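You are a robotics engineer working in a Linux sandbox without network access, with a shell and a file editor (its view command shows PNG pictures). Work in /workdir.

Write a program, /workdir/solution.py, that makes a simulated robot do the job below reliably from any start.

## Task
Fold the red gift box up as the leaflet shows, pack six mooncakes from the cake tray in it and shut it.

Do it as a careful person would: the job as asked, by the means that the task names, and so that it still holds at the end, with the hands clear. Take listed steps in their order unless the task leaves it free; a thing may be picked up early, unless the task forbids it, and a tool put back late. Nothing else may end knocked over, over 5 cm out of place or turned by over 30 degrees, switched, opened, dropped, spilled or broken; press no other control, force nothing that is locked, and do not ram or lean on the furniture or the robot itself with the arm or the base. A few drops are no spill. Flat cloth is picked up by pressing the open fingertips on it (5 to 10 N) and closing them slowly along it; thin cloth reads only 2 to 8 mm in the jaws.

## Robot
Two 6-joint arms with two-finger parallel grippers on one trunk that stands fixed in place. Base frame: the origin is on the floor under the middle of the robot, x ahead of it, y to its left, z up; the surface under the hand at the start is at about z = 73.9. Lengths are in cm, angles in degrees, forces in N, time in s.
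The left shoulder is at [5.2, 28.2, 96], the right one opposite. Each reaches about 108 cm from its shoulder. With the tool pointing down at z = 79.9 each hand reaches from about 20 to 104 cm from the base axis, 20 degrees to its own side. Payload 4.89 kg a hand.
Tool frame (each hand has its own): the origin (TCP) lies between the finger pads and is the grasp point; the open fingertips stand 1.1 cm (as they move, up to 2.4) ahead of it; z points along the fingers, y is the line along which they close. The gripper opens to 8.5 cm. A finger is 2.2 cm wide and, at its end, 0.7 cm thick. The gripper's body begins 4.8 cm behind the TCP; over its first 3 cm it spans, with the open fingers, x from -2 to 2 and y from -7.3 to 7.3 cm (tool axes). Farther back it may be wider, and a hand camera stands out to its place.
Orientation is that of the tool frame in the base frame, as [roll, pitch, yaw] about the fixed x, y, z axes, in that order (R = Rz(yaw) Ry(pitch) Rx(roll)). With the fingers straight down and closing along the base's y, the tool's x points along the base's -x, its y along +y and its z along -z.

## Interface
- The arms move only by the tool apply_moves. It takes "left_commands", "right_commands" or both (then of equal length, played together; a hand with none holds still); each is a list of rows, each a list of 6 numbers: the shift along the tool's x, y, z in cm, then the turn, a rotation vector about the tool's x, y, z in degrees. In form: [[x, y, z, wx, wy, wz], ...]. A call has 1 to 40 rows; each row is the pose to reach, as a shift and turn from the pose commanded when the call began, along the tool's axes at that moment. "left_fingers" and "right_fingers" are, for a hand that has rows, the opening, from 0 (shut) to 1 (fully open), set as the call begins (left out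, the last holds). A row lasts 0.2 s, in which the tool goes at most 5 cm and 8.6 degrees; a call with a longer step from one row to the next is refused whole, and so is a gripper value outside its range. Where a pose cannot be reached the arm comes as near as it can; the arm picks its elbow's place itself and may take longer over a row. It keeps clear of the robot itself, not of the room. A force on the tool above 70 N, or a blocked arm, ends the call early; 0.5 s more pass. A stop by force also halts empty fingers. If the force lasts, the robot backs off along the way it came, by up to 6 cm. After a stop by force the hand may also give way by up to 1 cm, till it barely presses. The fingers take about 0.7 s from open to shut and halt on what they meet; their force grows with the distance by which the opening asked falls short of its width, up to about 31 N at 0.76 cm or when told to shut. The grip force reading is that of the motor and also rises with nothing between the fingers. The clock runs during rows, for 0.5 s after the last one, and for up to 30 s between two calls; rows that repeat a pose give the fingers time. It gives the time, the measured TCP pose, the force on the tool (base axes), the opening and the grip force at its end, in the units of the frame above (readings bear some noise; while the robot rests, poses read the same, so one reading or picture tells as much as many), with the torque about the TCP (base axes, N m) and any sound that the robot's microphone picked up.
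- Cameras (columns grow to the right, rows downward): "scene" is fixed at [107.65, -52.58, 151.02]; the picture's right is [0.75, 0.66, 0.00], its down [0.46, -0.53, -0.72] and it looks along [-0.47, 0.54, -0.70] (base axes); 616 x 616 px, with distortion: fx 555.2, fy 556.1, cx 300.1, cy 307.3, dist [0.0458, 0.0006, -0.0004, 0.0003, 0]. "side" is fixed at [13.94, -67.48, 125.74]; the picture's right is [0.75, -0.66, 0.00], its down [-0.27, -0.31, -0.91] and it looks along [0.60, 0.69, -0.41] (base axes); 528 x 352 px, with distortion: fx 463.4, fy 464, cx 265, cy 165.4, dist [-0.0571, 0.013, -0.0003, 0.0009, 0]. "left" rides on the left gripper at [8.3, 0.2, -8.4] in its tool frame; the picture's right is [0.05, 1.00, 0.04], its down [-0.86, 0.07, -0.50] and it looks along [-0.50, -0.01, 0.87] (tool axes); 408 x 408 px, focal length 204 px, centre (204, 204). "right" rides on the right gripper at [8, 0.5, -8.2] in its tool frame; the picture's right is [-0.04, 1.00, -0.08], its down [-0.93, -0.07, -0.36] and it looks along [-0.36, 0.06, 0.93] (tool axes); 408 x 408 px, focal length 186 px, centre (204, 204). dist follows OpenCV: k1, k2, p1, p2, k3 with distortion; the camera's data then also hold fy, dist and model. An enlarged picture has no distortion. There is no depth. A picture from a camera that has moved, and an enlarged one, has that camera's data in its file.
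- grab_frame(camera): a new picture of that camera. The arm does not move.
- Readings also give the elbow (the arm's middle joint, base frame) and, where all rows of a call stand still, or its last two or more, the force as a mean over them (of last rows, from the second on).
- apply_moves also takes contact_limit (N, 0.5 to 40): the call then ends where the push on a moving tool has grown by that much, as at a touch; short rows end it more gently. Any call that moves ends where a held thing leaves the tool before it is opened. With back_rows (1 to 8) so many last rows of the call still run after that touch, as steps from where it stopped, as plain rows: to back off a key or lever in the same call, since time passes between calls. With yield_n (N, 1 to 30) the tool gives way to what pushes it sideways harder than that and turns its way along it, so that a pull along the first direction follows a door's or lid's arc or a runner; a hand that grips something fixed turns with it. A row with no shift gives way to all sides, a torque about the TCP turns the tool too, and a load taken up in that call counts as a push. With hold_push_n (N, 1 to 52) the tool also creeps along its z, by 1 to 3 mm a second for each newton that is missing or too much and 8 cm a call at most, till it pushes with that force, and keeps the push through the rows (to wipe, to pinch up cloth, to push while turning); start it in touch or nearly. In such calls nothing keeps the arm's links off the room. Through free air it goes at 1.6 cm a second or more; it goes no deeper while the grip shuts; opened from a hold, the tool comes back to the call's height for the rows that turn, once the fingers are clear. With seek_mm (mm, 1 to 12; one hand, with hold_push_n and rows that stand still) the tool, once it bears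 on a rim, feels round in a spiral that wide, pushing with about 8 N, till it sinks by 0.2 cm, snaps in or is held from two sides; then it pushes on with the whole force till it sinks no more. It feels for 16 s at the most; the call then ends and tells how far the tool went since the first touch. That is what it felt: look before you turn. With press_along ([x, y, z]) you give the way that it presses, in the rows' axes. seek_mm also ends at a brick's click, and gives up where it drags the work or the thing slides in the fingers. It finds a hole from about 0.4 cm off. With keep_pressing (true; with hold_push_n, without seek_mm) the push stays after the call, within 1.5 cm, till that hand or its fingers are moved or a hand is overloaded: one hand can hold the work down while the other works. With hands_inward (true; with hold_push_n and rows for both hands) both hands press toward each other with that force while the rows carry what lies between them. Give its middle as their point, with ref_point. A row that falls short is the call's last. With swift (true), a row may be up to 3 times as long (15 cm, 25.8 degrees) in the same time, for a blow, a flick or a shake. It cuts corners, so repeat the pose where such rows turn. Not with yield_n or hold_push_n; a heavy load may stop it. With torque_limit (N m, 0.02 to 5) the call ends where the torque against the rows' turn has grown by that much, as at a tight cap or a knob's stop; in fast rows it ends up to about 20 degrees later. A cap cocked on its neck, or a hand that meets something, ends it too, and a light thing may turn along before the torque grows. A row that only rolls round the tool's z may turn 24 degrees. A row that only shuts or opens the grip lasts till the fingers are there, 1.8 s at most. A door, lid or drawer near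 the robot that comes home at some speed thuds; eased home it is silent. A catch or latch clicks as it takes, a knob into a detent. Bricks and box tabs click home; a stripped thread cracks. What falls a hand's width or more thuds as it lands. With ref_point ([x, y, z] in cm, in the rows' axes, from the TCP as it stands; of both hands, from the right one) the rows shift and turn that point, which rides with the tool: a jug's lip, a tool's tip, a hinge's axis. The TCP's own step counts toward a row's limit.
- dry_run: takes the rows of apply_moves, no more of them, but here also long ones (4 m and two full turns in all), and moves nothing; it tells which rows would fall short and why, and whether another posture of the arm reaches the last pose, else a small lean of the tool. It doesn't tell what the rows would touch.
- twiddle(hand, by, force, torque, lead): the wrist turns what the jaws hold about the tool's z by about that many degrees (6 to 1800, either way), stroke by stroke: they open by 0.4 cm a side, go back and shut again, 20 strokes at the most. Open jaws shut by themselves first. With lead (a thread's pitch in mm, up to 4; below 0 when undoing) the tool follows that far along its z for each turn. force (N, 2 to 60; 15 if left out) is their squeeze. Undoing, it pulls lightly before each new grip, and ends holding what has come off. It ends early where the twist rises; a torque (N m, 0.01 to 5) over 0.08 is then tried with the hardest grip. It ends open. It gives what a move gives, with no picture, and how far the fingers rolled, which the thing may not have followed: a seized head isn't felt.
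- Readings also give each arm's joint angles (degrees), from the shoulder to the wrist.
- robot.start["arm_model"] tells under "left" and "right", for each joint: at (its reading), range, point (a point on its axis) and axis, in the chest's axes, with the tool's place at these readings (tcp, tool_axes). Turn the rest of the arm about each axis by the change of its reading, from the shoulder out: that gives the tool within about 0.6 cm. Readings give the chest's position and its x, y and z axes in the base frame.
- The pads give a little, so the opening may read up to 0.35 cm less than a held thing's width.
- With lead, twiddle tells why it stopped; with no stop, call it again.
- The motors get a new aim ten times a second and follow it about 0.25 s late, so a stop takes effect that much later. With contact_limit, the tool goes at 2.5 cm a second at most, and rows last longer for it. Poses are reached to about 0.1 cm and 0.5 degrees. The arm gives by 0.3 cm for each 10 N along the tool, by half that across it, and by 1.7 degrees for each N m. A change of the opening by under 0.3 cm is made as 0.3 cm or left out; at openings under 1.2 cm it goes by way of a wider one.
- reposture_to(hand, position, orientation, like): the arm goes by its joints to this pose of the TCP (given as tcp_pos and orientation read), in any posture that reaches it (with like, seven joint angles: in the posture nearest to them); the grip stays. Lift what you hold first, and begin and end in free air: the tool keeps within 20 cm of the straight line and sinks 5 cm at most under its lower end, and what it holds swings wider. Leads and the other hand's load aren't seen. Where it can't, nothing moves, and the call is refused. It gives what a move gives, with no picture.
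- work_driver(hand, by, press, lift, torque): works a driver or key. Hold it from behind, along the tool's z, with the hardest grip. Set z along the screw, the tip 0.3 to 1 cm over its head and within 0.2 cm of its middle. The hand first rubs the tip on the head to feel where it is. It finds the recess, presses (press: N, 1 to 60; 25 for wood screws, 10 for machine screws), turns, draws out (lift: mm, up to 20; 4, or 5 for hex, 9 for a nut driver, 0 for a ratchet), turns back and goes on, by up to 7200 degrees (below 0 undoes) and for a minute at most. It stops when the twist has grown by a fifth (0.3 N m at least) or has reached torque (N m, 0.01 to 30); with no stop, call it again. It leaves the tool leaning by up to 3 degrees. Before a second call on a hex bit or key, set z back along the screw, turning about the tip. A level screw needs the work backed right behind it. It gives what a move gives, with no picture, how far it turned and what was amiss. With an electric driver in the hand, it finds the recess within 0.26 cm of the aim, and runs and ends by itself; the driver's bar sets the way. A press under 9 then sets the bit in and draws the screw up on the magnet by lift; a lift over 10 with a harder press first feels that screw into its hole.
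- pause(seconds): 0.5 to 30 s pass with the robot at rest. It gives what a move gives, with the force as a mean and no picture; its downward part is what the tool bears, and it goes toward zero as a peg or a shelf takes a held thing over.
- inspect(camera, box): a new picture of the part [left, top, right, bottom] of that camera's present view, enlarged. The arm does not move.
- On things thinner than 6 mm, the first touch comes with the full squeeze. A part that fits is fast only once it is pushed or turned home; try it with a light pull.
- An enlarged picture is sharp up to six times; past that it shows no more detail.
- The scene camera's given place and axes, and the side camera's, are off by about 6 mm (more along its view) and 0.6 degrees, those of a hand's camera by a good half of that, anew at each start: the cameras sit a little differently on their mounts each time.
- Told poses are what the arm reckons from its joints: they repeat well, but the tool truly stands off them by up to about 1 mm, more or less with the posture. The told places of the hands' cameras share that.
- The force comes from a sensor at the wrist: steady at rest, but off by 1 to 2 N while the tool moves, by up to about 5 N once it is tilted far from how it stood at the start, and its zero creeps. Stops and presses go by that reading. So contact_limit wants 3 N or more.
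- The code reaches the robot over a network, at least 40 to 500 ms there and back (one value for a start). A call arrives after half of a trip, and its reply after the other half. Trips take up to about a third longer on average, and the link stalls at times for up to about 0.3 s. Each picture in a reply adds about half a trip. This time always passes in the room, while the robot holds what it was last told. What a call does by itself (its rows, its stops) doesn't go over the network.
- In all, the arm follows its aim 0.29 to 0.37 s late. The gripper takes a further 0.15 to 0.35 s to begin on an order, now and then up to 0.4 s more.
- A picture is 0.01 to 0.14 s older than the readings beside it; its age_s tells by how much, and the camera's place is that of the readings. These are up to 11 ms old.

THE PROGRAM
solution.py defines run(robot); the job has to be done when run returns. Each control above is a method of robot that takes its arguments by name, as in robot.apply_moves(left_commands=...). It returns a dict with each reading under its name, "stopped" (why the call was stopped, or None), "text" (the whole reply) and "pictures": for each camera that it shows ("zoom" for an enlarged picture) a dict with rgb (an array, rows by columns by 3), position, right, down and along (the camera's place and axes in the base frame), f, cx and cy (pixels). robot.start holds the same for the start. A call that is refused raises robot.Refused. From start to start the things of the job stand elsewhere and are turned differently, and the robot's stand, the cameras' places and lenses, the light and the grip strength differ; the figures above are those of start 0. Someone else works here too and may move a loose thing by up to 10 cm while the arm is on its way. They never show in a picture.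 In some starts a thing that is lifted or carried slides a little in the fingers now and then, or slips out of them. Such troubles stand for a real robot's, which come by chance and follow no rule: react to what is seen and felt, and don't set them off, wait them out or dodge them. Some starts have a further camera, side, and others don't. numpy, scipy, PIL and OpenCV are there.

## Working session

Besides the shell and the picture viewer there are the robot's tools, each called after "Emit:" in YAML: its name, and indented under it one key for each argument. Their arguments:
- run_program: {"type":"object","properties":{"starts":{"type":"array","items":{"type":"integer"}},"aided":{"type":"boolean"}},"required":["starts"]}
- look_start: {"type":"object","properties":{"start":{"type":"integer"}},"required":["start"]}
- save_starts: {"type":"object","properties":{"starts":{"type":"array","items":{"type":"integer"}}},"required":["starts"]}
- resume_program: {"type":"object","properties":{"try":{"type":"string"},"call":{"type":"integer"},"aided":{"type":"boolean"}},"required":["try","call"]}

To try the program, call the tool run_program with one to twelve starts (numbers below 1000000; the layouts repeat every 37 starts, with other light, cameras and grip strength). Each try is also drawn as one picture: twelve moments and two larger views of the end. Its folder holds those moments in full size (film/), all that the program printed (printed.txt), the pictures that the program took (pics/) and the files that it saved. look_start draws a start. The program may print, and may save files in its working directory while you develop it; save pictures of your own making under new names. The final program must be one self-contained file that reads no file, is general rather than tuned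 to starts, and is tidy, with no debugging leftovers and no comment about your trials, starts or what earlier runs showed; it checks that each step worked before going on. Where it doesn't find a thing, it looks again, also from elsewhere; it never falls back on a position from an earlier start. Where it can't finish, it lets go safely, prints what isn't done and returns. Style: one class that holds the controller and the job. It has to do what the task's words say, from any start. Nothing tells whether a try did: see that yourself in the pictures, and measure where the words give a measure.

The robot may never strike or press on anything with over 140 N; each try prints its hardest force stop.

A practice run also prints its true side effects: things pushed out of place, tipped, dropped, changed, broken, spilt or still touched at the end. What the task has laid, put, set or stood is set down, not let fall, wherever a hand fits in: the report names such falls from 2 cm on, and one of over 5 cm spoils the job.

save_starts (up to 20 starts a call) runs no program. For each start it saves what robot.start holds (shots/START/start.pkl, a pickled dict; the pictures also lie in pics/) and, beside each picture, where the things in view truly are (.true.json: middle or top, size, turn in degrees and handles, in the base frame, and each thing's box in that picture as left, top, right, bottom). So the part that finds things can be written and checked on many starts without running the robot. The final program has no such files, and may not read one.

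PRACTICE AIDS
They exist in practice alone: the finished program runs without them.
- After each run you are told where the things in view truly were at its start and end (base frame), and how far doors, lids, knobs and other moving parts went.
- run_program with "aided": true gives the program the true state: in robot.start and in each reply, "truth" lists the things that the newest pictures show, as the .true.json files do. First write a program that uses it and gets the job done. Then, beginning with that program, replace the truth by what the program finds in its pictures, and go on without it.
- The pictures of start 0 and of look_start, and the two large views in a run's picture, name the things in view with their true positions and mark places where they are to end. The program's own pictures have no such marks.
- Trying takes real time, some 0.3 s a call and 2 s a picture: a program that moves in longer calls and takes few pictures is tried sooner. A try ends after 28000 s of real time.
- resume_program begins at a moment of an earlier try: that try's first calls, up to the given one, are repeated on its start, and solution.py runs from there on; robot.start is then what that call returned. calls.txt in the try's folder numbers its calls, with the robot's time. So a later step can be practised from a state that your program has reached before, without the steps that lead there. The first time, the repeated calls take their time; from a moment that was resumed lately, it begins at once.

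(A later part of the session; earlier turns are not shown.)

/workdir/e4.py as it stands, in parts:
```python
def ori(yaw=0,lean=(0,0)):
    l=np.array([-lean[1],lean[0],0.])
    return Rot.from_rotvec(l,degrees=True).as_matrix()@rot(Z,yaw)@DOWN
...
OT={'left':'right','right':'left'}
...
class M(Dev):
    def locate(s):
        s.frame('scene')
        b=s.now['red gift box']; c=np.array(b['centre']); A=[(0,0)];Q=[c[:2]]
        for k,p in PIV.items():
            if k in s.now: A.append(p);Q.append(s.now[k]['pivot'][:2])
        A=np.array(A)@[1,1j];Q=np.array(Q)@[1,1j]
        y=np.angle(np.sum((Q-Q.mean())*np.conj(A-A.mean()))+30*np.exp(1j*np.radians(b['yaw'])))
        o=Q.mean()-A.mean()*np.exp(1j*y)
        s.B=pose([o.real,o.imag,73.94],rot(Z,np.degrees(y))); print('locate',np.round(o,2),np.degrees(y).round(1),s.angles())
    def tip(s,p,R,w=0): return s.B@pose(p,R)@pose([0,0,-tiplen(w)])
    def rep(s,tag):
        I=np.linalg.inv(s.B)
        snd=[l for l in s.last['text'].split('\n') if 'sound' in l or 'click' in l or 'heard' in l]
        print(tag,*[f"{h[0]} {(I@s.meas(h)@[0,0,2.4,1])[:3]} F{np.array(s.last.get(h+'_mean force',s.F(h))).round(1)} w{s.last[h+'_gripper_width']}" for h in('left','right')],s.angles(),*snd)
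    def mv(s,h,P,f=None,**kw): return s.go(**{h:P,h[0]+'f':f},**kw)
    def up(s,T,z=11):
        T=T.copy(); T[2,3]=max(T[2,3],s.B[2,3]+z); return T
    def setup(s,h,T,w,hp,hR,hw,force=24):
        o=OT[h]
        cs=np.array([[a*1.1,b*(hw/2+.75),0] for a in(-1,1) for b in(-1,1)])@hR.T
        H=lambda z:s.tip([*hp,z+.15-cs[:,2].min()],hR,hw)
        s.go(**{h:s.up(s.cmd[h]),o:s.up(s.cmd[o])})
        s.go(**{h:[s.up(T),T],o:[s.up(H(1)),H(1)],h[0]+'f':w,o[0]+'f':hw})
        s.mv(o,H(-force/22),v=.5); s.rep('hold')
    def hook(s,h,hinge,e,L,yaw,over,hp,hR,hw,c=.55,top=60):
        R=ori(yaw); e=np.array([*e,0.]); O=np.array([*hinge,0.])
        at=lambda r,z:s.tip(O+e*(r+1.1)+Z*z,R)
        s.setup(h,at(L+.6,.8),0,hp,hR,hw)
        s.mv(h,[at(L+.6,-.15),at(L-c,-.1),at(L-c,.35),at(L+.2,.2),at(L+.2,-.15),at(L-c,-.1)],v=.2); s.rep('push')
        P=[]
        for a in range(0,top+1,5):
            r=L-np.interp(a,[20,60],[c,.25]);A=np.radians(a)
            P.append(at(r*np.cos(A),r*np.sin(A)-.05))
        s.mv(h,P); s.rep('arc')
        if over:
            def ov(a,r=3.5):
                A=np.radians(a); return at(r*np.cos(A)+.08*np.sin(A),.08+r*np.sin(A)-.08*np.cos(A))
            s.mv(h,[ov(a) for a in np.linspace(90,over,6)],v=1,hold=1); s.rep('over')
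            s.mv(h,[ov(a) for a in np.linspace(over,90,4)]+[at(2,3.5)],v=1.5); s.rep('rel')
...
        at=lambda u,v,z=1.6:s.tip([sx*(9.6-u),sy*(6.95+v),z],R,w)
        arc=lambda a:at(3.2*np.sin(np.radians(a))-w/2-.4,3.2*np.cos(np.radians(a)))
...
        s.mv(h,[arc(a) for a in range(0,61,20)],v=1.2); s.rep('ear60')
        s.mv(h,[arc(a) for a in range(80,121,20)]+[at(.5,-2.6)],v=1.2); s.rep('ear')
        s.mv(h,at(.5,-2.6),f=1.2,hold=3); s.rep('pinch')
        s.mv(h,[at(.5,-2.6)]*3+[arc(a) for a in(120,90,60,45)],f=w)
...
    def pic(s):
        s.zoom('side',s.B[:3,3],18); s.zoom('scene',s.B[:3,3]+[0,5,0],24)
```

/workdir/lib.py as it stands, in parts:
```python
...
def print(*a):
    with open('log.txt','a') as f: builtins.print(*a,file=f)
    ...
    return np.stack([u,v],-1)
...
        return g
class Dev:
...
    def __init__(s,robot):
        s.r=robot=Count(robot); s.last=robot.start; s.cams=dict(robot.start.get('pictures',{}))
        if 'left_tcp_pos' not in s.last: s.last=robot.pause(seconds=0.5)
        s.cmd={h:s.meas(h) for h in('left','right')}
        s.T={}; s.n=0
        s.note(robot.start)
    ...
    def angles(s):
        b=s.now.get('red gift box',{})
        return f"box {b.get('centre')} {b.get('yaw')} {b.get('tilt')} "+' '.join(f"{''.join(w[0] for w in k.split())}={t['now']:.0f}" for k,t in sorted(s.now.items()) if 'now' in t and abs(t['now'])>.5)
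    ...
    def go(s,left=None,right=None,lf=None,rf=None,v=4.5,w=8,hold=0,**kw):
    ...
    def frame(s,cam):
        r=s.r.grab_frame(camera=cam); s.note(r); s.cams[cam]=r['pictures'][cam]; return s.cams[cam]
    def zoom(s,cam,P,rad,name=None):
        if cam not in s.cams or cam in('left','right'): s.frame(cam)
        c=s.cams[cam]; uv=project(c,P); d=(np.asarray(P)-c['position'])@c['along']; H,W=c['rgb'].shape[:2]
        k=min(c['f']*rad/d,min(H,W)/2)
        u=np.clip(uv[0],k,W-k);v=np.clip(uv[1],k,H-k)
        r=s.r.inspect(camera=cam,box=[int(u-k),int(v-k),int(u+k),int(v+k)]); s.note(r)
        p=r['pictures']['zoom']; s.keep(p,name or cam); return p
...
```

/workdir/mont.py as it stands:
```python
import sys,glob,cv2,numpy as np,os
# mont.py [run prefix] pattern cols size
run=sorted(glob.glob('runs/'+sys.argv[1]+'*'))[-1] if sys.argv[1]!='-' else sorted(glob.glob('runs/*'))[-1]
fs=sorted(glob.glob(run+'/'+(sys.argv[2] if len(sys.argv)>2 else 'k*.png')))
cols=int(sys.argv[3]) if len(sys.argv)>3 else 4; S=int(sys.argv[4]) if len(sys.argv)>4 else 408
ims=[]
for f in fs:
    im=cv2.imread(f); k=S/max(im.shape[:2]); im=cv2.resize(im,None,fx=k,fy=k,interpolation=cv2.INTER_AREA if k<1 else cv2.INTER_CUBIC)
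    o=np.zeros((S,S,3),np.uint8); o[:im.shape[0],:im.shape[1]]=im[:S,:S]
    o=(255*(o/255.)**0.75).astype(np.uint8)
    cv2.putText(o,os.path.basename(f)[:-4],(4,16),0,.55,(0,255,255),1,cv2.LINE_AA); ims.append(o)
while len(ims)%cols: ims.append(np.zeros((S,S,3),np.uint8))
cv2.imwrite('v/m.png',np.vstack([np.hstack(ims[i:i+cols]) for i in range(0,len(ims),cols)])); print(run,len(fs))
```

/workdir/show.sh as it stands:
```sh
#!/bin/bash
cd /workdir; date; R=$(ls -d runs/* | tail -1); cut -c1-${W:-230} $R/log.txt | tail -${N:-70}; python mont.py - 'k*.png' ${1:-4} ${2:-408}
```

View /workdir/v/m.png

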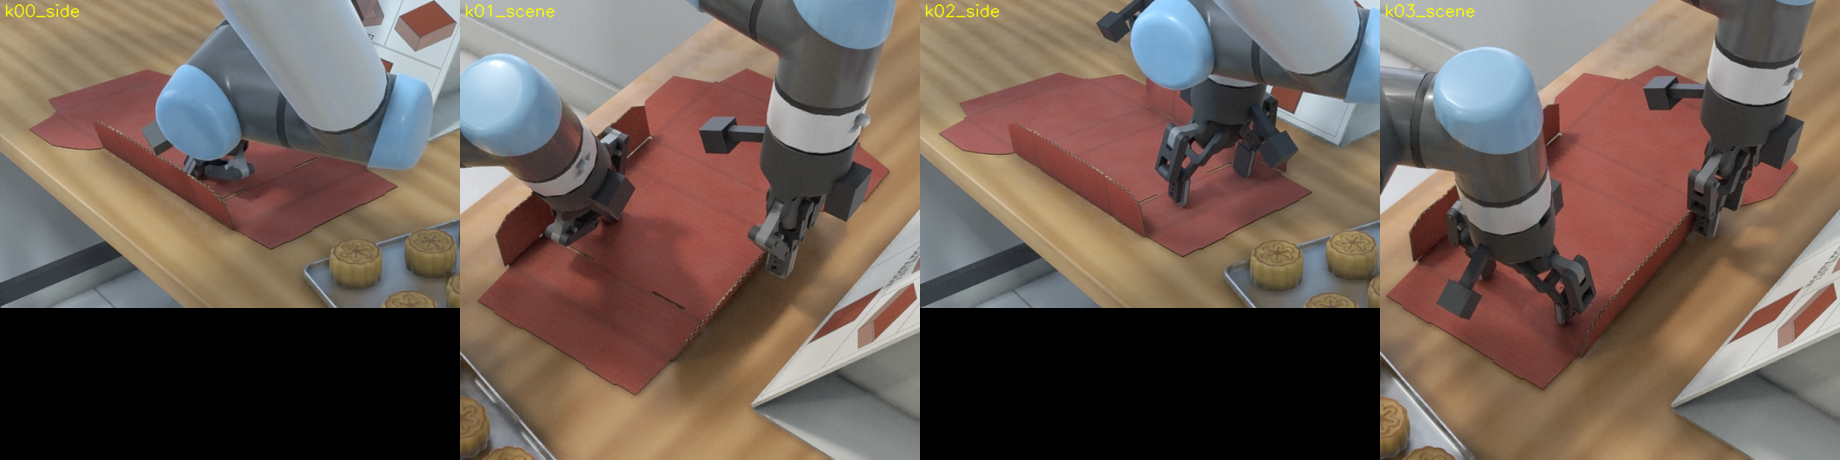

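```bash
cd /workdir && python - <<'EOF'
s=open('lib.py').read()
s=s.replace("class Dev:\n    def __init__(s,robot):\n        s.r=robot;","""class Count:
    def __init__(s,r): s._r=r; s.n=0; s.start=r.start; s.Refused=r.Refused
    def __getattr__(s,k):
        f=getattr(s._r,k)
        def g(**kw):
            s.n+=1; return f(**kw)
        return g
class Dev:
    def ck(s,name):
        print('CHECKPOINT',name,s.r.n); pickle.dump(dict(cmd=s.cmd,B=s.B,n=s.r.n,last=s.last),open(f'ck_{name}.pkl','wb'))
    def load(s,path):
        c=pickle.load(open('/workdir/runs/'+path+'.pkl','rb')); s.cmd=c['cmd']; s.B=c['B']; s.r.n+=c['n']
    def __init__(s,robot):
        s.r=robot=Count(robot);""")
open('lib.py','w').write(s)
s=open('e4.py').read()
a=s.index("    def ear("); b=s.index("    def pic(")
s=s[:a]+'''    def ear(s,h,sx,sy):
        o=OT[h]; R=ori(-90*sy);w=4.5
        at=lambda u,v,z=1.6:s.tip([sx*(9.6-u),sy*(6.95+v),z],R,w)
        arc=lambda a:at(3.2*np.sin(np.radians(a))-w/2-.4,3.2*np.cos(np.radians(a)))
        T=at(-4-w/2-.4,3.2)
        G=lambda u:s.tip([sx*(9.6-u),-sy*3.5,2.6],ori(90*sy,(0,-sy*22)),0)
        s.go(**{h:s.up(s.cmd[h],9),o:s.up(s.cmd[o],9)})
        s.go(**{h:[s.up(T,9),T],o:[s.up(G(-.5),9),G(-.5)],h[0]+'f':w,o[0]+'f':4})
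        s.mv(o,G(0),f=0,hold=3); s.rep('grip')
        s.mv(h,[arc(a) for a in range(0,61,20)],v=1.2); s.rep('ear60')
        s.mv(h,[arc(a) for a in range(80,121,20)]+[at(.5,-2.6)],v=1.2); s.rep('ear')
        s.mv(h,at(.5,-2.6),f=1.2,hold=3); s.rep('pinch')
        s.mv(h,[at(.5,-2.6)]*3+[arc(a) for a in(120,90,60,45)],f=w)
        s.mv(o,G(-.3),f=3.5,hold=2); s.rep('rel')
'''+s[b:]
s=s.replace("print('locate',o,np.degrees(y),s.angles())","print('locate',np.round(o,2),np.degrees(y).round(1),s.angles())")
open('e4.py','w').write(s)
EOF
cat > e4a.py <<'EOF'
def run(robot):
    d=M(robot); d.locate(); d.frame('left')
    d.hook('right',(-9.6,0),(-1,0),5.2,0,160,(6,0),ori(0,(0,32)),0)
    d.locate()
    d.hook('left',(9.6,0),(1,0),5.2,0,160,(-6,0),ori(0,(0,-35)),0)
    d.locate(); d.ck('sides')
    d.ear('right',-1,-1); d.pic(); d.locate()
    d.ear('left',-1,1); d.locate()
    d.ear('right',1,-1); d.locate()
    d.ear('left',1,1)
    d.pic(); d.locate(); d.ck('ears')
    print(len(open('/workdir/lib.py').read()))
EOF
cat lib.py e4.py e4a.py > solution.py
```

```text
(no output)
```

Emit:
run_program:
  starts: [0]
  aided: true

```text
start 0: the program ran to its end; ended at 105 s after 58 calls; force stops 0; side effects: none; picture: runs/010_start0/film.png
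truly, at the start (base frame, cm): red gift box middle [67.4, 15.2, 74.0], turned 3.0 degrees; mooncake middle [66.9, -23.0, 75.7], turned -58.0 degrees; red gift box inside top [67.4, 15.3, 74.1], turned 3.0 degrees; mooncake middle [73.3, -24.4, 75.7], turned -155.0 degrees; mooncake middle [62.5, -12.3, 75.7], turned 74.0 degrees; mooncake middle [60.5, -21.4, 75.7], turned 23.0 degrees; mooncake middle [75.4, -16.6, 75.7], turned -60.0 degrees; mooncake middle [69.0, -15.6, 75.7], turned 54.0 degrees; red gift box back wall middle [67.0, 25.0, 74.0], turned to -0.0 degrees (shut 90.0, open 0.0); red gift box right back ear middle [79.1, 25.5, 74.0], turned to 0.0 degrees (shut 90.0, open 0.0); red gift box lid middle [66.5, 34.4, 74.0], turned to 0.0 degrees (shut 90.0, open 0.0); red gift box right lid wing middle [77.7, 35.3, 74.0], turned to 0.0 degrees (shut 90.0, open 0.0); red gift box right side middle [79.6, 15.8, 74.0], turned to 0.0 degrees (shut 90.0, open 0.0); gift box leaflet middle [95.3, 24.3, 87.2], turned -89.0 degrees; red gift box left back ear middle [54.8, 24.4, 74.0], turned to 0.0 degrees (shut 90.0, open 0.0); red gift box left lid wing middle [55.3, 34.3, 74.0], turned to 0.0 degrees (shut 90.0, open 0.0)
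truly, at the end (base frame, cm): red gift box middle [67.5, 15.2, 74.0], turned 2.0 degrees; mooncake middle [66.9, -23.0, 75.7], turned -58.0 degrees; red gift box inside top [67.5, 15.3, 74.1], turned 2.0 degrees; mooncake middle [73.3, -24.4, 75.7], turned -155.0 degrees; mooncake middle [62.5, -12.3, 75.7], turned 74.0 degrees; mooncake middle [60.5, -21.4, 75.7], turned 23.0 degrees; mooncake middle [75.4, -16.6, 75.7], turned -60.0 degrees; mooncake middle [69.0, -15.6, 75.7], turned 54.0 degrees; red gift box right back ear middle [74.6, 22.5, 77.2], turned to 89.5 degrees (shut 90.0, open 0.0); red gift box right front ear middle [75.1, 8.5, 77.2], turned to 89.2 degrees (shut 90.0, open 0.0); red gift box right side middle [77.6, 15.6, 76.6], turned to 77.2 degrees (shut 90.0, open 0.0); red gift box back wall middle [67.0, 25.0, 74.0], turned to -0.0 degrees (shut 90.0, open 0.0); red gift box right lid wing middle [77.9, 35.3, 74.0], turned to 0.0 degrees (shut 90.0, open 0.0); red gift box front wall middle [67.9, 5.4, 74.0], turned to 0.0 degrees (shut 90.0, open 0.0); red gift box wall top middle [68.0, 2.6, 74.0], turned to -0.0 degrees (shut 90.0, open 0.0); red gift box lid middle [66.6, 34.5, 74.0], turned to 0.0 degrees (shut 90.0, open 0.0)
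truly, parts that move: red gift box back wall turns from 90 (shut) to 0 (open) degrees: -0 at the start, -0.1 to -0 on the way, -0 at the end; red gift box right back ear turns from 90 (shut) to 0 (open) degrees: 0 at the start, -19.9 to 164.6 on the way, 89.5 at the end; red gift box lid turns from 90 (shut) to 0 (open) degrees: 0 at the start, 0 to 0.1 on the way, 0 at the end; red gift box right lid wing turns from 90 (shut) to 0 (open) degrees: 0 at the start, 0 to 0 on the way, 0 at the end; red gift box right side turns from 90 (shut) to 0 (open) degrees: 0 at the start, 0 to 148 on the way, 77.2 at the end; red gift box left back ear turns from 90 (shut) to 0 (open) degrees: 0 at the start, -21.5 to 165.1 on the way, 89.1 at the end; red gift box left lid wing turns from 90 (shut) to 0 (open) degrees: 0 at the start, 0 to 0 on the way, 0 at the end; red gift box left side turns from 90 (shut) to 0 (open) degrees: 0 at the start, 0 to 148.7 on the way, 77.5 at the end
```

```bash
/workdir/show.sh 4 460 | grep -v '^hold\|^push\|^arc'
```

```text
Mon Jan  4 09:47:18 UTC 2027
locate (67.41+15.19j) 2.5 box [67.4, 15.2, 74.0] 3.0 0 
over l [6.25 0.03 0.28] F[ 0.4 -0.7 15.4] w0.0 r [-7.61  0.04  1.86] F[-7.5 -3.2 10.5] w0.0 box [67.7, 15.2, 74.0] 3.0 0 lbe=-22 lfe=-22 ls=149
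rel l [6.25 0.03 0.28] F[-0.1 -0.9 16.2] w0.0 r [-12.7    0.02   3.56] F[ 0.1  0.  -0.1] w0.0 box [67.7, 15.2, 74.0] 3.0 0 lbe=-9 lfe=-9 ls=77
locate (67.68+15.22j) 2.7 box [67.7, 15.2, 74.0] 3.0 0 lbe=-9 lfe=-9 ls=77
over l [ 7.66 -0.    1.96] F[6.7 1.1 9.1] w0.0 r [-6.02  0.09  0.31] F[-5.1 -1.8 16.5] w0.0 box [67.5, 15.3, 74.0] 3.0 0 lbe=-9 lfe=-9 ls=76 rbe=-20 rfe=-20 rs=148
rel l [12.67  0.    3.6 ] F[-0.4  0.3  0. ] w0.0 r [-6.02  0.09  0.31] F[-5.  -1.7 16.3] w0.0 box [67.5, 15.3, 74.0] 3.0 0 lbe=-9 lfe=-9 ls=76 rbe=-9 rfe=-9 rs=76
locate (67.52+15.28j) 2.7 box [67.5, 15.3, 74.0] 3.0 0 lbe=-9 lfe=-9 ls=76 rbe=-9 rfe=-9 rs=76
CHECKPOINT sides 18
grip l [-9.57  3.51  2.63] F[-1.6 -1.9  0.8] w0.2 r [-16.23 -10.1    1.36] F[-0.1  0.2  0.1] w4.49 box [67.5, 15.2, 74.0] 3.0 0 lbe=-9 lfe=-9 ls=90
ear60 l [-9.55  3.53  2.63] F[-1.4 -1.3  0.7] w0.2 r [-9.44 -8.51  1.37] F[-0.4 -0.6  0.3] w4.49 box [67.6, 15.3, 74.0] 3.0 0 lbe=-9 lfe=83 ls=90
ear l [-9.58  3.54  2.63] F[-2.3 -2.   0.9] w0.2 r [-9.12 -4.29  1.36] F[ 0.1 -0.6 -0.2] w4.49 box [67.6, 15.3, 74.0] 3.0 0 lbe=-9 lfe=146 ls=90
pinch l [-9.58  3.53  2.63] F[-2.7 -1.9  1.2] w0.2 r [-9.12 -4.28  1.36] F[ 0.3 -0.2 -0.1] w1.16 box [67.5, 15.2, 74.0] 3.0 0 lbe=-9 lfe=166 ls=90
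rel l [-9.91  3.54  2.66] F[-1.2 -1.6 -0.6] w3.49 r [-10.01  -9.17   1.36] F[-0.2  0.4 -0.3] w4.49 box [67.5, 15.2, 74.0] 3.0 0 lbe=-9 lfe=90 ls=77
locate (67.52+15.21j) 2.7 box [67.5, 15.2, 74.0] 3.0 0 lbe=-9 lfe=90 ls=77
grip l [-16.25  10.14   1.34] F[-0.7 -0.8  0.1] w4.49 r [-9.59 -3.49  2.62] F[-0.3  0.1  1.1] w0.2 box [67.6, 15.2, 74.0] 3.0 0 lbe=-9 lfe=90 ls=90
ear60 l [-9.51  8.6   1.34] F[-0.8  1.   0.3] w4.49 r [-9.59 -3.5   2.63] F[ 0.2 -0.6  0.8] w0.2 box [67.6, 15.1, 74.0] 2.0 0 lbe=80 lfe=90 ls=90
ear l [-9.13  4.4   1.35] F[-1.2  0.3 -0.6] w4.49 r [-9.61 -3.49  2.63] F[-0.3 -0.3  0.8] w0.2 box [67.5, 15.2, 74.0] 3.0 0 lbe=145 lfe=90 ls=90
pinch l [-9.13  4.4   1.34] F[-0.8 -0.1 -0.7] w1.21 r [-9.61 -3.48  2.62] F[-0.8  0.   0.9] w0.2 box [67.5, 15.2, 74.0] 3.0 0 lbe=165 lfe=90 ls=90
rel l [-10.02   9.16   1.35] F[-0.4 -0.7  0. ] w4.52 r [-9.87 -3.42  2.61] F[-0.2 -0.1  0.8] w3.49 box [67.4, 15.2, 74.0] 3.0 0 lbe=89 lfe=90 ls=78
locate (67.4+15.2j) 2.5 box [67.4, 15.2, 74.0] 3.0 0 lbe=89 lfe=90 ls=78
grip l [9.62 3.54 2.63] F[-1.5 -1.1  0.6] w0.2 r [ 16.24 -10.13   1.41] F[-1.8 -0.3  2.3] w4.49 box [67.4, 15.2, 74.0] 3.0 0 lbe=89 rbe=-9 rfe=-9 rs=90
ear60 l [9.62 3.55 2.63] F[-1.7 -0.1  0.4] w0.2 r [ 9.53 -8.52  1.34] F[-0.1 -0.5 -0.3] w4.49 box [67.4, 15.3, 74.0] 2.0 0 rbe=-9 rfe=82 rs=90
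ear l [9.63 3.55 2.63] F[-1.3 -0.3  0.3] w0.2 r [ 9.08 -4.33  1.33] F[-0.7 -0.7 -0.2] w4.49 box [67.4, 15.3, 74.0] 2.0 0 rbe=-9 rfe=145 rs=90
pinch l [9.63 3.52 2.63] F[-1.6 -1.   0.1] w0.2 r [ 9.07 -4.31  1.35] F[-0.4 -0.2 -0.1] w1.21 box [67.4, 15.2, 74.0] 2.0 0 rbe=-9 rfe=165 rs=90
rel l [9.91 3.49 2.62] F[-1.7 -0.8  0.2] w3.49 r [ 9.99 -9.16  1.34] F[-0.5  0.3 -0.2] w4.52 box [67.4, 15.2, 74.0] 2.0 0 rbe=-9 rfe=89 rs=77
locate (67.4+15.2j) 2.3 box [67.4, 15.2, 74.0] 2.0 0 rbe=-9 rfe=89 rs=77
grip l [16.2  10.15  1.37] F[-0.8  0.  -0.1] w4.49 r [ 9.66 -3.5   2.64] F[0.2 0.  1.6] w0.2 box [67.5, 15.2, 74.0] 3.0 0 rbe=-9 rfe=89 rs=90
ear60 l [9.49 8.56 1.38] F[0.3 0.5 0.1] w4.49 r [ 9.64 -3.52  2.63] F[-0.5 -0.7  2.3] w0.2 box [67.4, 15.1, 74.0] 3.0 0 rbe=82 rfe=89 rs=90
ear l [9.07 4.36 1.39] F[-1.2  0.1 -0.2] w4.49 r [ 9.65 -3.52  2.64] F[0.3 0.2 1.7] w0.2 box [67.4, 15.2, 74.0] 3.0 0 rbe=144 rfe=89 rs=90
pinch l [9.08 4.34 1.39] F[-0.7 -0.2 -0. ] w1.24 r [ 9.63 -3.5   2.63] F[-0.4 -0.1  2.3] w0.2 box [67.4, 15.2, 74.0] 3.0 0 rbe=165 rfe=89 rs=90
rel l [10.01  9.18  1.36] F[-0.5  0.4 -0. ] w4.52 r [ 9.93 -3.46  2.63] F[-0.3 -0.   0.6] w3.49 box [67.5, 15.2, 74.0] 2.0 0 rbe=90 rfe=89 rs=77
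locate (67.5+15.2j) 2.3 box [67.5, 15.2, 74.0] 2.0 0 rbe=90 rfe=89 rs=77
CHECKPOINT ears 58
5184
runs/010_start0 4
```

View /workdir/v/m.png

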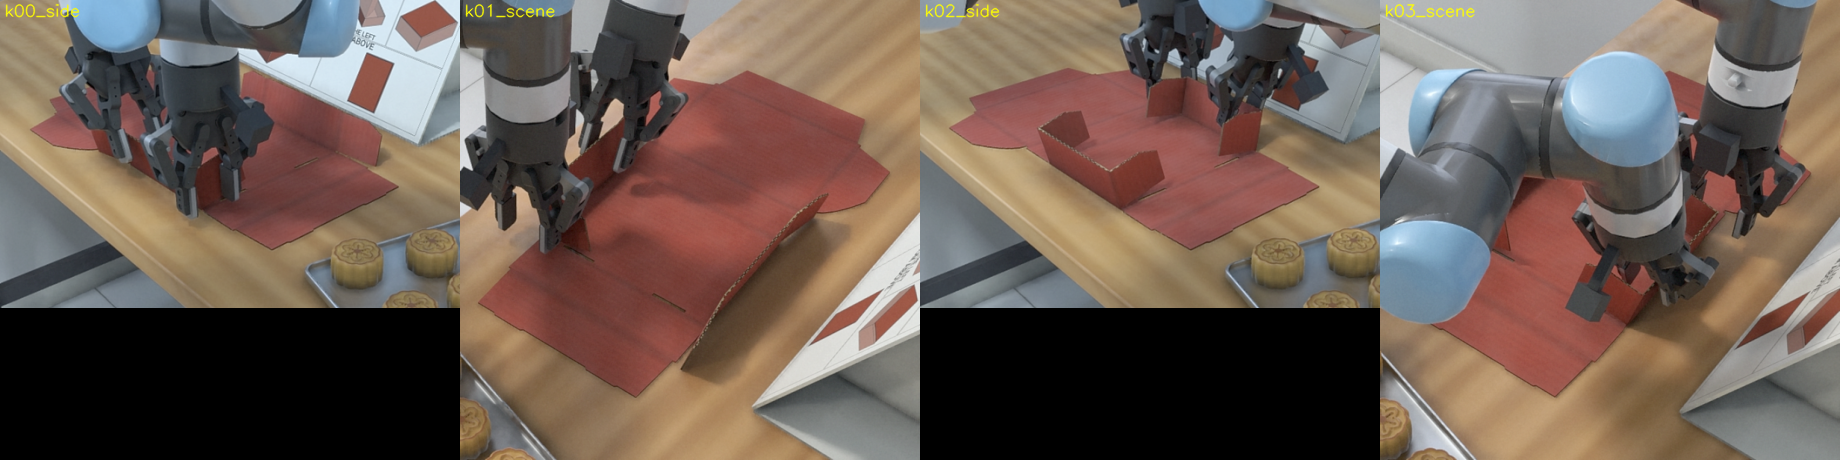

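```bash
cd /workdir && cat > e4b.py <<'EOF'
def run(robot):
    d=s=M(robot); d.load('010_start0/ck_ears'); d.frame('left')
    d.hook('right',(0,-7.2),(0,-1),10.67,90,0,(0,5),ori(-90,(0,15)),8.5,c=.4)
    R=ori(90)
    s.mv('right',[s.tip([0,-8.3-u,z],R) for u,z in((2.5,9.3),(0,9))],v=1.5); s.rep('up')
    s.mv('right',[s.tip([0,-8.3-u,z],R) for u,z in((2.5,9),(6,7.5),(11,6))]); s.rep('rel')
    d.ck('front')
    R=ori(0); w=3.6
    at=lambda u,z:s.tip([0,-7.2+u,z],R,0)
    lead=lambda u,z:at(u-.75-w/2,z)
    s.mv('right',lead(-10,5.5),f=w)
    s.mv('right',[lead(-10.6*np.cos(a),10.6*np.sin(a)-1.3) for a in np.radians([45,60,75,90])],v=1.5); s.rep('90')
    for a in(30,60,85):
        s.mv('right',[lead(.2+3.8*np.sin(b),5.4+3.8*np.cos(b)) for b in np.radians([a-13,a])],v=1); s.rep(a)
    s.zoom('left',(s.B@[0,-7,3,1])[:3],12)
    for z in(4.5,3.2,1.7):
        s.mv('right',lead(4,z),v=.7); s.rep(z)
    s.zoom('left',(s.B@[0,-7,3,1])[:3],12)
    for w in(2.4,1.4,.65):
        s.mv('right',at(-.1+w/2,1.7),f=w,hold=2); s.rep(w)
    print(s.last['text'])
    s.mv('right',at(.25,1.7),f=4,hold=2); s.rep('open')
    s.mv('right',at(.25,9)); s.rep('open')
    s.zoom('left',(s.B@[0,-7,3,1])[:3],12)
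    s.zoom('side',s.B[:3,3],18); d.locate(); d.ck('roll')
EOF
cat lib.py e4.py e4b.py > solution.py
```

```text
(no output)
```

Emit:
resume_program:
  try: "010_start0"
  call: 58
  aided: true

```text
start 0: the program ran to its end; ended at 151 s after 30 calls; force stops 0; side effects: mc box inner is still touched; mc box right back ear is still touched; mc box left back ear is still touched; picture: runs/011_start0/film.png
truly, at the start (base frame, cm): red gift box middle [67.4, 15.2, 74.0], turned 3.0 degrees; mooncake middle [66.9, -23.0, 75.7], turned -58.0 degrees; red gift box inside top [67.4, 15.3, 74.1], turned 3.0 degrees; mooncake middle [73.3, -24.4, 75.7], turned -155.0 degrees; mooncake middle [62.5, -12.3, 75.7], turned 74.0 degrees; mooncake middle [60.5, -21.4, 75.7], turned 23.0 degrees; mooncake middle [75.4, -16.6, 75.7], turned -60.0 degrees; mooncake middle [69.0, -15.6, 75.7], turned 54.0 degrees; red gift box back wall middle [67.0, 25.0, 74.0], turned to -0.0 degrees (shut 90.0, open 0.0); red gift box right back ear middle [79.1, 25.5, 74.0], turned to 0.0 degrees (shut 90.0, open 0.0); red gift box lid middle [66.5, 34.4, 74.0], turned to 0.0 degrees (shut 90.0, open 0.0); red gift box right lid wing middle [77.7, 35.3, 74.0], turned to 0.0 degrees (shut 90.0, open 0.0); red gift box right side middle [79.6, 15.8, 74.0], turned to 0.0 degrees (shut 90.0, open 0.0); gift box leaflet middle [95.3, 24.3, 87.2], turned -89.0 degrees; red gift box left back ear middle [54.8, 24.4, 74.0], turned to 0.0 degrees (shut 90.0, open 0.0); red gift box left lid wing middle [55.3, 34.3, 74.0], turned to 0.0 degrees (shut 90.0, open 0.0)
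truly, at the end (base frame, cm): red gift box middle [67.7, 15.1, 74.0], turned 3.0 degrees; mooncake middle [66.9, -23.0, 75.7], turned -58.0 degrees; red gift box inside top [67.7, 15.3, 74.1], turned 3.0 degrees; mooncake middle [73.3, -24.4, 75.7], turned -155.0 degrees; mooncake middle [62.5, -12.3, 75.7], turned 74.0 degrees; mooncake middle [60.5, -21.4, 75.7], turned 23.0 degrees; mooncake middle [75.4, -16.6, 75.7], turned -60.0 degrees; mooncake middle [69.0, -15.6, 75.7], turned 54.0 degrees; red gift box inner wall middle [68.0, 9.2, 81.3], turned to 23.3 degrees (shut 90.0, open 0.0); red gift box back wall middle [67.3, 25.0, 74.0], turned to 0.0 degrees (shut 90.0, open 0.0); red gift box wall top middle [68.1, 7.2, 79.4], turned to 33.1 degrees (shut 90.0, open 0.0); red gift box right back ear middle [74.8, 22.6, 77.1], turned to 86.3 degrees (shut 90.0, open 0.0); red gift box left back ear middle [60.2, 21.9, 77.0], turned to 86.6 degrees (shut 90.0, open 0.0); red gift box front wall middle [68.1, 7.5, 76.6], turned to 81.0 degrees (shut 90.0, open 0.0); red gift box left front ear middle [61.0, 7.9, 77.0], turned to 89.7 degrees (shut 90.0, open 0.0); red gift box right front ear middle [75.3, 8.5, 77.1], turned to 89.3 degrees (shut 90.0, open 0.0)
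truly, parts that move: red gift box back wall turns from 90 (shut) to 0 (open) degrees: -0 at the start, -0.1 to 0.1 on the way, 0 at the end; red gift box right back ear turns from 90 (shut) to 0 (open) degrees: 0 at the start, -19.9 to 164.6 on the way, 86.3 at the end; red gift box lid turns from 90 (shut) to 0 (open) degrees: 0 at the start, 0 to 0.1 on the way, 0 at the end; red gift box right lid wing turns from 90 (shut) to 0 (open) degrees: 0 at the start, 0 to 0 on the way, 0 at the end; red gift box right side turns from 90 (shut) to 0 (open) degrees: 0 at the start, 0 to 148 on the way, 76.2 at the end; red gift box left back ear turns from 90 (shut) to 0 (open) degrees: 0 at the start, -21.5 to 165.1 on the way, 86.6 at the end; red gift box left lid wing turns from 90 (shut) to 0 (open) degrees: 0 at the start, 0 to 0 on the way, 0 at the end; red gift box left side turns from 90 (shut) to 0 (open) degrees: 0 at the start, 0 to 148.7 on the way, 81.1 at the end
```

```bash
/workdir/show.sh 4 460 | grep -v '^left\|^right\|^chest'
```

```text
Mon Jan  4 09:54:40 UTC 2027
1.4 l [0.57 4.86 0.46] F[-1.   1.  51.6] w8.4 r [ 0.15 -6.12  2.77] F[-1.4  7.9 18.7] w4.28 box [67.6, 15.2, 74.0] 2.0 0 fw=87 iw=38 lbe=88 lfe=108 rbe=87 rfe=122 wt=49
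   OFF right (np.float64(1.174444997674588), np.float64(1.2106736727375076)) t: 144.2
0.65 l [0.57 4.86 0.46] F[-1.1  0.8 51.6] w8.4 r [ 0.14 -6.44  2.76] F[-0.9 10.  17.3] w4.28 box [67.6, 15.2, 74.0] 2.0 0 fw=84 iw=44 lbe=88 lfe=103 rbe=87 rfe=118 wt=47
t: 144.2
   STOP stopped in row 3 (right hand): the held thing left the tool; the comma
open l [0.58 4.84 0.4 ] F[-1.6  1.2 51.6] w8.52 r [ 0.22 -6.53  2.7 ] F[-1.   4.4 14. ] w4.64 box [67.7, 15.1, 74.0] 3.0 0 fw=86 iw=39 lbe=87 lfe=106 rbe=87 rfe=122 wt=50
open l [0.66 4.87 0.42] F[-1.9 -1.   0.5] w8.52 r [-0.07 -6.97  8.89] F[ 0.  -0.4  0. ] w4.05 box [67.7, 15.1, 74.0] 3.0 0 fw=81 iw=23 lbe=87 lfe=90 rbe=86 rfe=89 wt=33
locate (67.73+15.1j) 2.8 box [67.7, 15.1, 74.0] 3.0 0 fw=81 iw=23 lbe=87 lfe=90 rbe=86 rfe=89 wt=33
CHECKPOINT roll 88
runs/011_start0 4
```

View /workdir/v/m.png

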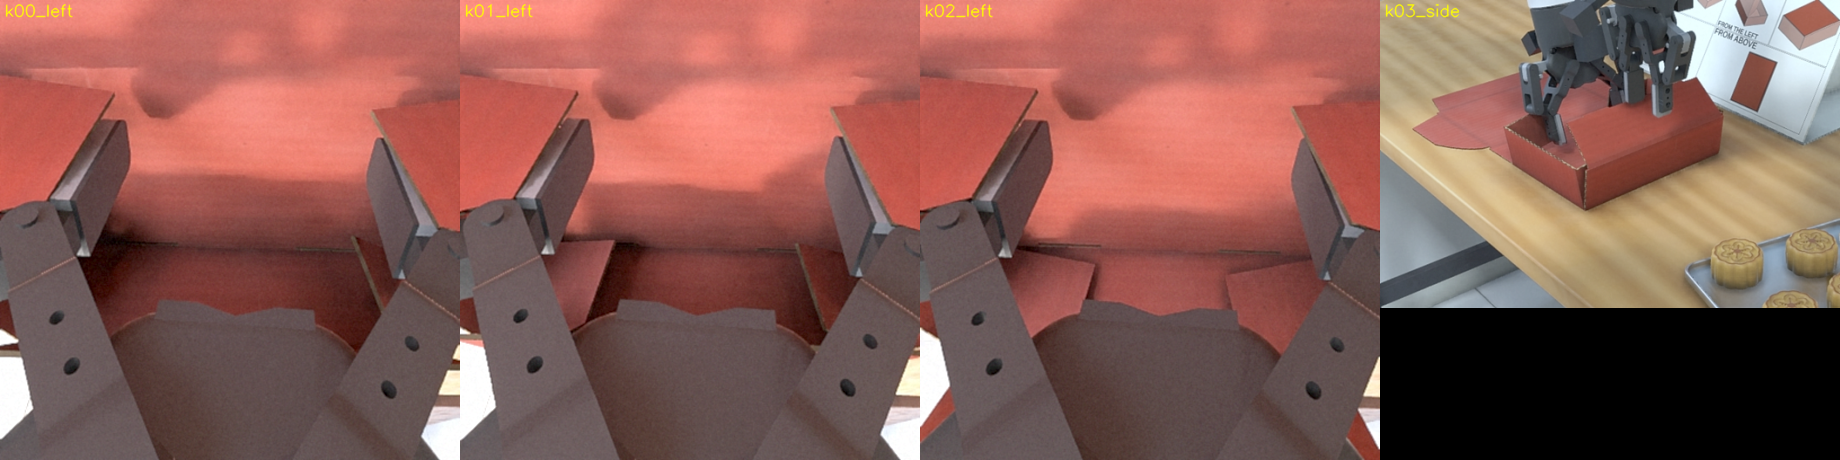

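```bash
cd /workdir; grep -v '^left\|^right\|^chest' runs/011_start0/log.txt | head -22 | cut -c1-220
```

```text
   OFF left (np.float64(2.484027929629271), np.float64(2.7980378987953025)) t: 110.7
hold l [0.54 4.8  0.52] F[-5.2  0.2 53. ] w8.43 r [ -0.1  -19.53   0.91] F[-0.6  0.1 -0.5] w0.0 box [67.5, 15.2, 74.0] 2.0 0 lbe=89 ls=81 rbe=88 rs=76
push l [0.57 4.84 0.52] F[-4.2  1.9 52.7] w8.43 r [ -0.04 -19.02  -0.02] F[ -1.1 -10.6   0.9] w0.0 box [67.6, 15.2, 74.0] 2.0 0 fw=1 iw=1 lbe=89 ls=81 rbe=88 rs=76 wt=1
arc l [0.59 4.85 0.5 ] F[-4.2  1.1 53.5] w8.43 r [  0.05 -13.52   8.99] F[-0.6 -1.5  0.6] w0.0 box [67.6, 15.2, 74.0] 2.0 0 fw=52 iw=8 lbe=89 ls=81 rbe=88 rs=76 wt=9
up l [0.6  4.85 0.5 ] F[-3.9  0.6 53.1] w8.43 r [ 0.06 -8.29  9.02] F[ 0.2 -1.   0.4] w0.0 box [67.6, 15.2, 74.0] 2.0 0 fw=86 iw=6 lbe=89 lfe=89 rbe=88 rfe=89 wt=7
rel l [0.6  4.84 0.5 ] F[-3.9  1.4 53.1] w8.43 r [ -0.03 -19.21   6.03] F[-0.6  0.   0. ] w0.0 box [67.6, 15.2, 74.0] 2.0 0 fw=40 iw=1 lbe=89 ls=81 rbe=88 rs=76 wt=1
CHECKPOINT front 66
90 l [0.6  4.84 0.5 ] F[-3.3  0.4 53.2] w8.43 r [ 0.03 -9.74  9.28] F[ 0.1 -0.9 -0.1] w3.55 box [67.6, 15.2, 74.0] 2.0 0 fw=90 iw=4 lbe=89 lfe=90 rbe=88 rs=76 wt=5
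30 l [0.6  4.83 0.5 ] F[-2.9  0.1 52.7] w8.43 r [ 0.06 -7.58  8.78] F[ 0.2 -0.8  1.5] w3.55 box [67.6, 15.2, 74.0] 2.0 0 fw=96 iw=11 lbe=89 rbe=88 rfe=112 rs=76 wt=12
60 l [0.59 4.83 0.5 ] F[-2.8  0.3 52.8] w8.43 r [ 0.06 -6.25  7.45] F[-0.4 -0.8  2.9] w3.6 box [67.6, 15.2, 74.0] 2.0 0 fw=102 iw=14 lbe=89 lfe=148 rbe=88 rfe=134 wt=20
85 l [0.58 4.84 0.5 ] F[-3.   0.3 52.9] w8.43 r [ 0.06 -5.69  5.97] F[-1.  -0.5  5.3] w3.6 box [67.6, 15.2, 74.0] 2.0 0 fw=104 iw=17 lbe=89 lfe=153 rbe=87 rfe=138 wt=43
   OFF right (np.float64(1.130197481989072), np.float64(1.2391526645352193)) t: 135.4
4.5 l [0.53 4.86 0.49] F[-3.   0.7 52.6] w8.4 r [ 0.04 -5.37  5.58] F[-2.6  4.4 19.9] w3.81 box [67.6, 15.2, 74.0] 2.0 0 fw=104 iw=23 lbe=88 lfe=154 rbe=87 rfe=140 wt=43
3.2 l [0.59 4.84 0.49] F[-2.9 -0.1 52.2] w8.4 r [ 0.12 -5.7   3.49] F[0.9 0.1 6.5] w4.17 box [67.6, 15.2, 74.0] 2.0 0 fw=92 iw=19 lbe=89 lfe=115 rbe=87 rfe=125 wt=58
   OFF right (np.float64(1.1035671532280646), np.float64(0.5050307010526316)) t: 139.4
1.7 l [0.55 4.86 0.46] F[ 0.1  0.8 50.3] w8.28 r [ 0.16 -5.57  2.78] F[-3.1 -0.9 22.9] w4.44 box [67.6, 15.2, 74.0] 2.0 0 fw=94 iw=30 lbe=89 lfe=117 rbe=87 rfe=128 wt=50
   OFF right (np.float64(1.153050303961102), np.float64(0.6444402061458234)) t: 141.3
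2.4 l [0.57 4.87 0.46] F[-1.2  1.2 51.6] w8.36 r [ 0.14 -5.73  2.79] F[-1.1  4.8 19.7] w4.4 box [67.6, 15.2, 74.0] 2.0 0 fw=92 iw=33 lbe=88 lfe=114 rbe=87 rfe=126 wt=49
   OFF right (np.float64(1.1667613375843182), np.float64(0.9463341258359598)) t: 142.8
1.4 l [0.57 4.86 0.46] F[-1.   1.  51.6] w8.4 r [ 0.15 -6.12  2.77] F[-1.4  7.9 18.7] w4.28 box [67.6, 15.2, 74.0] 2.0 0 fw=87 iw=38 lbe=88 lfe=108 rbe=87 rfe=122 wt=49
   OFF right (np.float64(1.174444997674588), np.float64(1.2106736727375076)) t: 144.2
0.65 l [0.57 4.86 0.46] F[-1.1  0.8 51.6] w8.4 r [ 0.14 -6.44  2.76] F[-0.9 10.  17.3] w4.28 box [67.6, 15.2, 74.0] 2.0 0 fw=84 iw=44 lbe=88 lfe=103 rbe=87 rfe=118 wt=47
```

```bash
cd /workdir && python - <<'EOF'
s=open('e4.py').read()
s=s.replace("        s.setup(h,at(L+.6,.8),0,hp,hR,hw)\n","""        if hp is None: s.grip(h,at(L+.6,.8),0,1,-1)
        else: s.setup(h,at(L+.6,.8),0,hp,hR,hw)
""")
s=s.replace("""            def ov(a,r=3.5):
                A=np.radians(a);""","""            def ov(a):
                r=np.interp(a,[90,130],[L-1.4,L-.7]);A=np.radians(a);""")
a=s.index("    def ear("); b=s.index("    def pic(")
s=s[:a]+'''    def grip(s,h,T,w,sx,sy):
        o=OT[h]
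        G=lambda u:s.tip([sx*(9.6-u),-sy*3,2.6],ori(90*sy,(0,-sy*20)),0)
        s.go(**{h:s.up(s.cmd[h],9.5),o:s.up(s.cmd[o],9.5)})
        s.go(**{h:[s.up(T,9.5),T],o:[s.up(G(-.3),9.5),G(-.3)],h[0]+'f':w,o[0]+'f':3})
        s.mv(o,G(0),f=0,hold=3); s.rep('grip')
    def ear(s,h,sx,sy):
        o=OT[h]; R=ori(-90*sy);w=4.5 if sy>0 else 0
        at=lambda u,v,z=1.6:s.tip([sx*(9.6-u),sy*(6.95+v),z],R,w)
        off=w/2+.4 if w else 0
        arc=lambda a:at(3.2*np.sin(np.radians(a))-off,3.2*np.cos(np.radians(a)))
        s.grip(h,at(-5.5-off,3.2),w,sx,sy)
        if w:
            s.mv(h,[arc(a) for a in range(0,121,20)]+[at(.3,-2.6)],v=1.2)
            s.mv(h,at(.3,-2.6),f=.8,hold=3); s.rep('pinch')
            s.mv(h,[at(.3,-2.6)]*3+[arc(a) for a in(120,90,60,45)],f=w)
        else:
            s.mv(h,[arc(a) for a in range(0,121,20)],v=1.2); s.rep('ear')
            s.mv(h,[arc(a) for a in(90,60,30)])
        s.mv(o,s.cmd[o],f=3,hold=2); s.rep('rel')
    def front(s):
        s.hook('right',(8.05,-7.2),(0,-1),10.67,90,0,None,None,None,c=.4)
        R=ori(90)
        s.mv('right',[s.tip([8.05,-8.3-u,z],R) for u,z in((2.5,9.3),(0,9))],v=1.5); s.rep('up')
        s.mv('right',[s.tip([8.05,-8.3-u,z],R) for u,z in((2.5,9),(6,7.5),(11,6))]); s.rep('rel')
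        s.locate(); s.ck('front')
    def roll(s):
        R=ori(0); w=3.6
        at=lambda u,z:s.tip([0,-7.2+u,z],R,0)
        lead=lambda u,z:at(u-.75-w/2,z)
        s.mv('right',lead(-10,5.5),f=w)
        s.mv('right',[lead(-10.6*np.cos(a),10.6*np.sin(a)-1.3) for a in np.radians([45,60,75,90])],v=1.5); s.rep('90')
        for a in(30,60,85):
            s.mv('right',[lead(.2+3.8*np.sin(b),5.4+3.8*np.cos(b)) for b in np.radians([a-13,a])],v=1); s.rep(a)
        for z in(4.5,3.2,1.7):
            s.mv('right',lead(4,z),v=.7); s.rep(z)
        for w in(2.4,1.4,.65):
            s.mv('right',at(-.1+w/2,1.7),f=w,hold=2); s.rep(w)
        print(s.last['text'])
        s.mv('right',at(.25,1.7),f=4,hold=2); s.rep('open')
        s.mv('right',at(.25,9)); s.rep('open')
'''+s[b:]
open('e4.py','w').write(s)
EOF
cat > e4a.py <<'EOF'
def run(robot):
    d=M(robot); d.locate(); d.frame('left')
    d.hook('right',(-9.6,0),(-1,0),5.2,0,166,(6,0),ori(0,(0,32)),0)
    d.locate()
    d.hook('left',(9.6,0),(1,0),5.2,0,166,(-6,0),ori(0,(0,-35)),0)
    d.locate(); d.ck('sides')
    d.ear('right',-1,-1); d.locate()
    d.ear('left',-1,1); d.locate()
    d.ear('left',1,1); d.locate()
    d.ear('right',1,-1); d.locate(); d.ck('ears')
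    d.front(); d.pic(); d.roll()
    d.pic(); d.locate(); d.ck('roll')
EOF
cat lib.py e4.py e4a.py > solution.py
```

```text
(no output)
```

Emit:
run_program:
  starts: [0]
  aided: true

```text
start 0: the program ran to its end; ended at 139 s after 74 calls; force stops 0; side effects: mc box right side is still touched; picture: runs/012_start0/film.png
truly, at the start (base frame, cm): red gift box middle [67.4, 15.2, 74.0], turned 3.0 degrees; mooncake middle [66.9, -23.0, 75.7], turned -58.0 degrees; red gift box inside top [67.4, 15.3, 74.1], turned 3.0 degrees; mooncake middle [73.3, -24.4, 75.7], turned -155.0 degrees; mooncake middle [62.5, -12.3, 75.7], turned 74.0 degrees; mooncake middle [60.5, -21.4, 75.7], turned 23.0 degrees; mooncake middle [75.4, -16.6, 75.7], turned -60.0 degrees; mooncake middle [69.0, -15.6, 75.7], turned 54.0 degrees; red gift box back wall middle [67.0, 25.0, 74.0], turned to -0.0 degrees (shut 90.0, open 0.0); red gift box right back ear middle [79.1, 25.5, 74.0], turned to 0.0 degrees (shut 90.0, open 0.0); red gift box lid middle [66.5, 34.4, 74.0], turned to 0.0 degrees (shut 90.0, open 0.0); red gift box right lid wing middle [77.7, 35.3, 74.0], turned to 0.0 degrees (shut 90.0, open 0.0); red gift box right side middle [79.6, 15.8, 74.0], turned to 0.0 degrees (shut 90.0, open 0.0); gift box leaflet middle [95.3, 24.3, 87.2], turned -89.0 degrees; red gift box left back ear middle [54.8, 24.4, 74.0], turned to 0.0 degrees (shut 90.0, open 0.0); red gift box left lid wing middle [55.3, 34.3, 74.0], turned to 0.0 degrees (shut 90.0, open 0.0)
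truly, at the end (base frame, cm): red gift box middle [67.6, 15.3, 74.0], turned 3.0 degrees; mooncake middle [66.9, -23.0, 75.7], turned -58.0 degrees; red gift box inside top [67.6, 15.5, 74.1], turned 3.0 degrees; mooncake middle [73.3, -24.4, 75.7], turned -155.0 degrees; mooncake middle [62.5, -12.3, 75.7], turned 74.0 degrees; mooncake middle [60.5, -21.4, 75.7], turned 23.0 degrees; mooncake middle [75.4, -16.6, 75.7], turned -60.0 degrees; mooncake middle [69.0, -15.6, 75.7], turned 54.0 degrees; red gift box right side middle [77.2, 15.8, 76.7], turned to 89.9 degrees (shut 90.0, open 0.0); red gift box right back ear middle [74.0, 22.6, 76.6], turned to 91.7 degrees (shut 90.0, open 0.0); red gift box left front ear middle [60.8, 7.3, 77.0], turned to 76.0 degrees (shut 90.0, open 0.0); red gift box right front ear middle [74.8, 8.0, 76.6], turned to 75.6 degrees (shut 90.0, open 0.0); red gift box front wall middle [68.1, 5.5, 74.0], turned to 0.0 degrees (shut 90.0, open 0.0); red gift box back wall middle [67.1, 25.1, 74.0], turned to -0.0 degrees (shut 90.0, open 0.0); red gift box wall top middle [68.3, 2.7, 74.1], turned to 5.1 degrees (shut 90.0, open 0.0); red gift box inner wall middle [68.4, -0.1, 74.2], turned to -1.6 degrees (shut 90.0, open 0.0)
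truly, parts that move: red gift box back wall turns from 90 (shut) to 0 (open) degrees: -0 at the start, -0.4 to -0 on the way, -0 at the end; red gift box right back ear turns from 90 (shut) to 0 (open) degrees: 0 at the start, -41 to 169.5 on the way, 91.7 at the end; red gift box lid turns from 90 (shut) to 0 (open) degrees: 0 at the start, 0 to 0 on the way, 0 at the end; red gift box right lid wing turns from 90 (shut) to 0 (open) degrees: 0 at the start, 0 to 0 on the way, 0 at the end; red gift box right side turns from 90 (shut) to 0 (open) degrees: 0 at the start, 0 to 155.1 on the way, 89.9 at the end; red gift box left back ear turns from 90 (shut) to 0 (open) degrees: 0 at the start, -43.4 to 170.4 on the way, 92 at the end; red gift box left lid wing turns from 90 (shut) to 0 (open) degrees: 0 at the start, 0 to 0 on the way, 0 at the end; red gift box left side turns from 90 (shut) to 0 (open) degrees: 0 at the start, 0 to 155.7 on the way, 81.2 at the end
```

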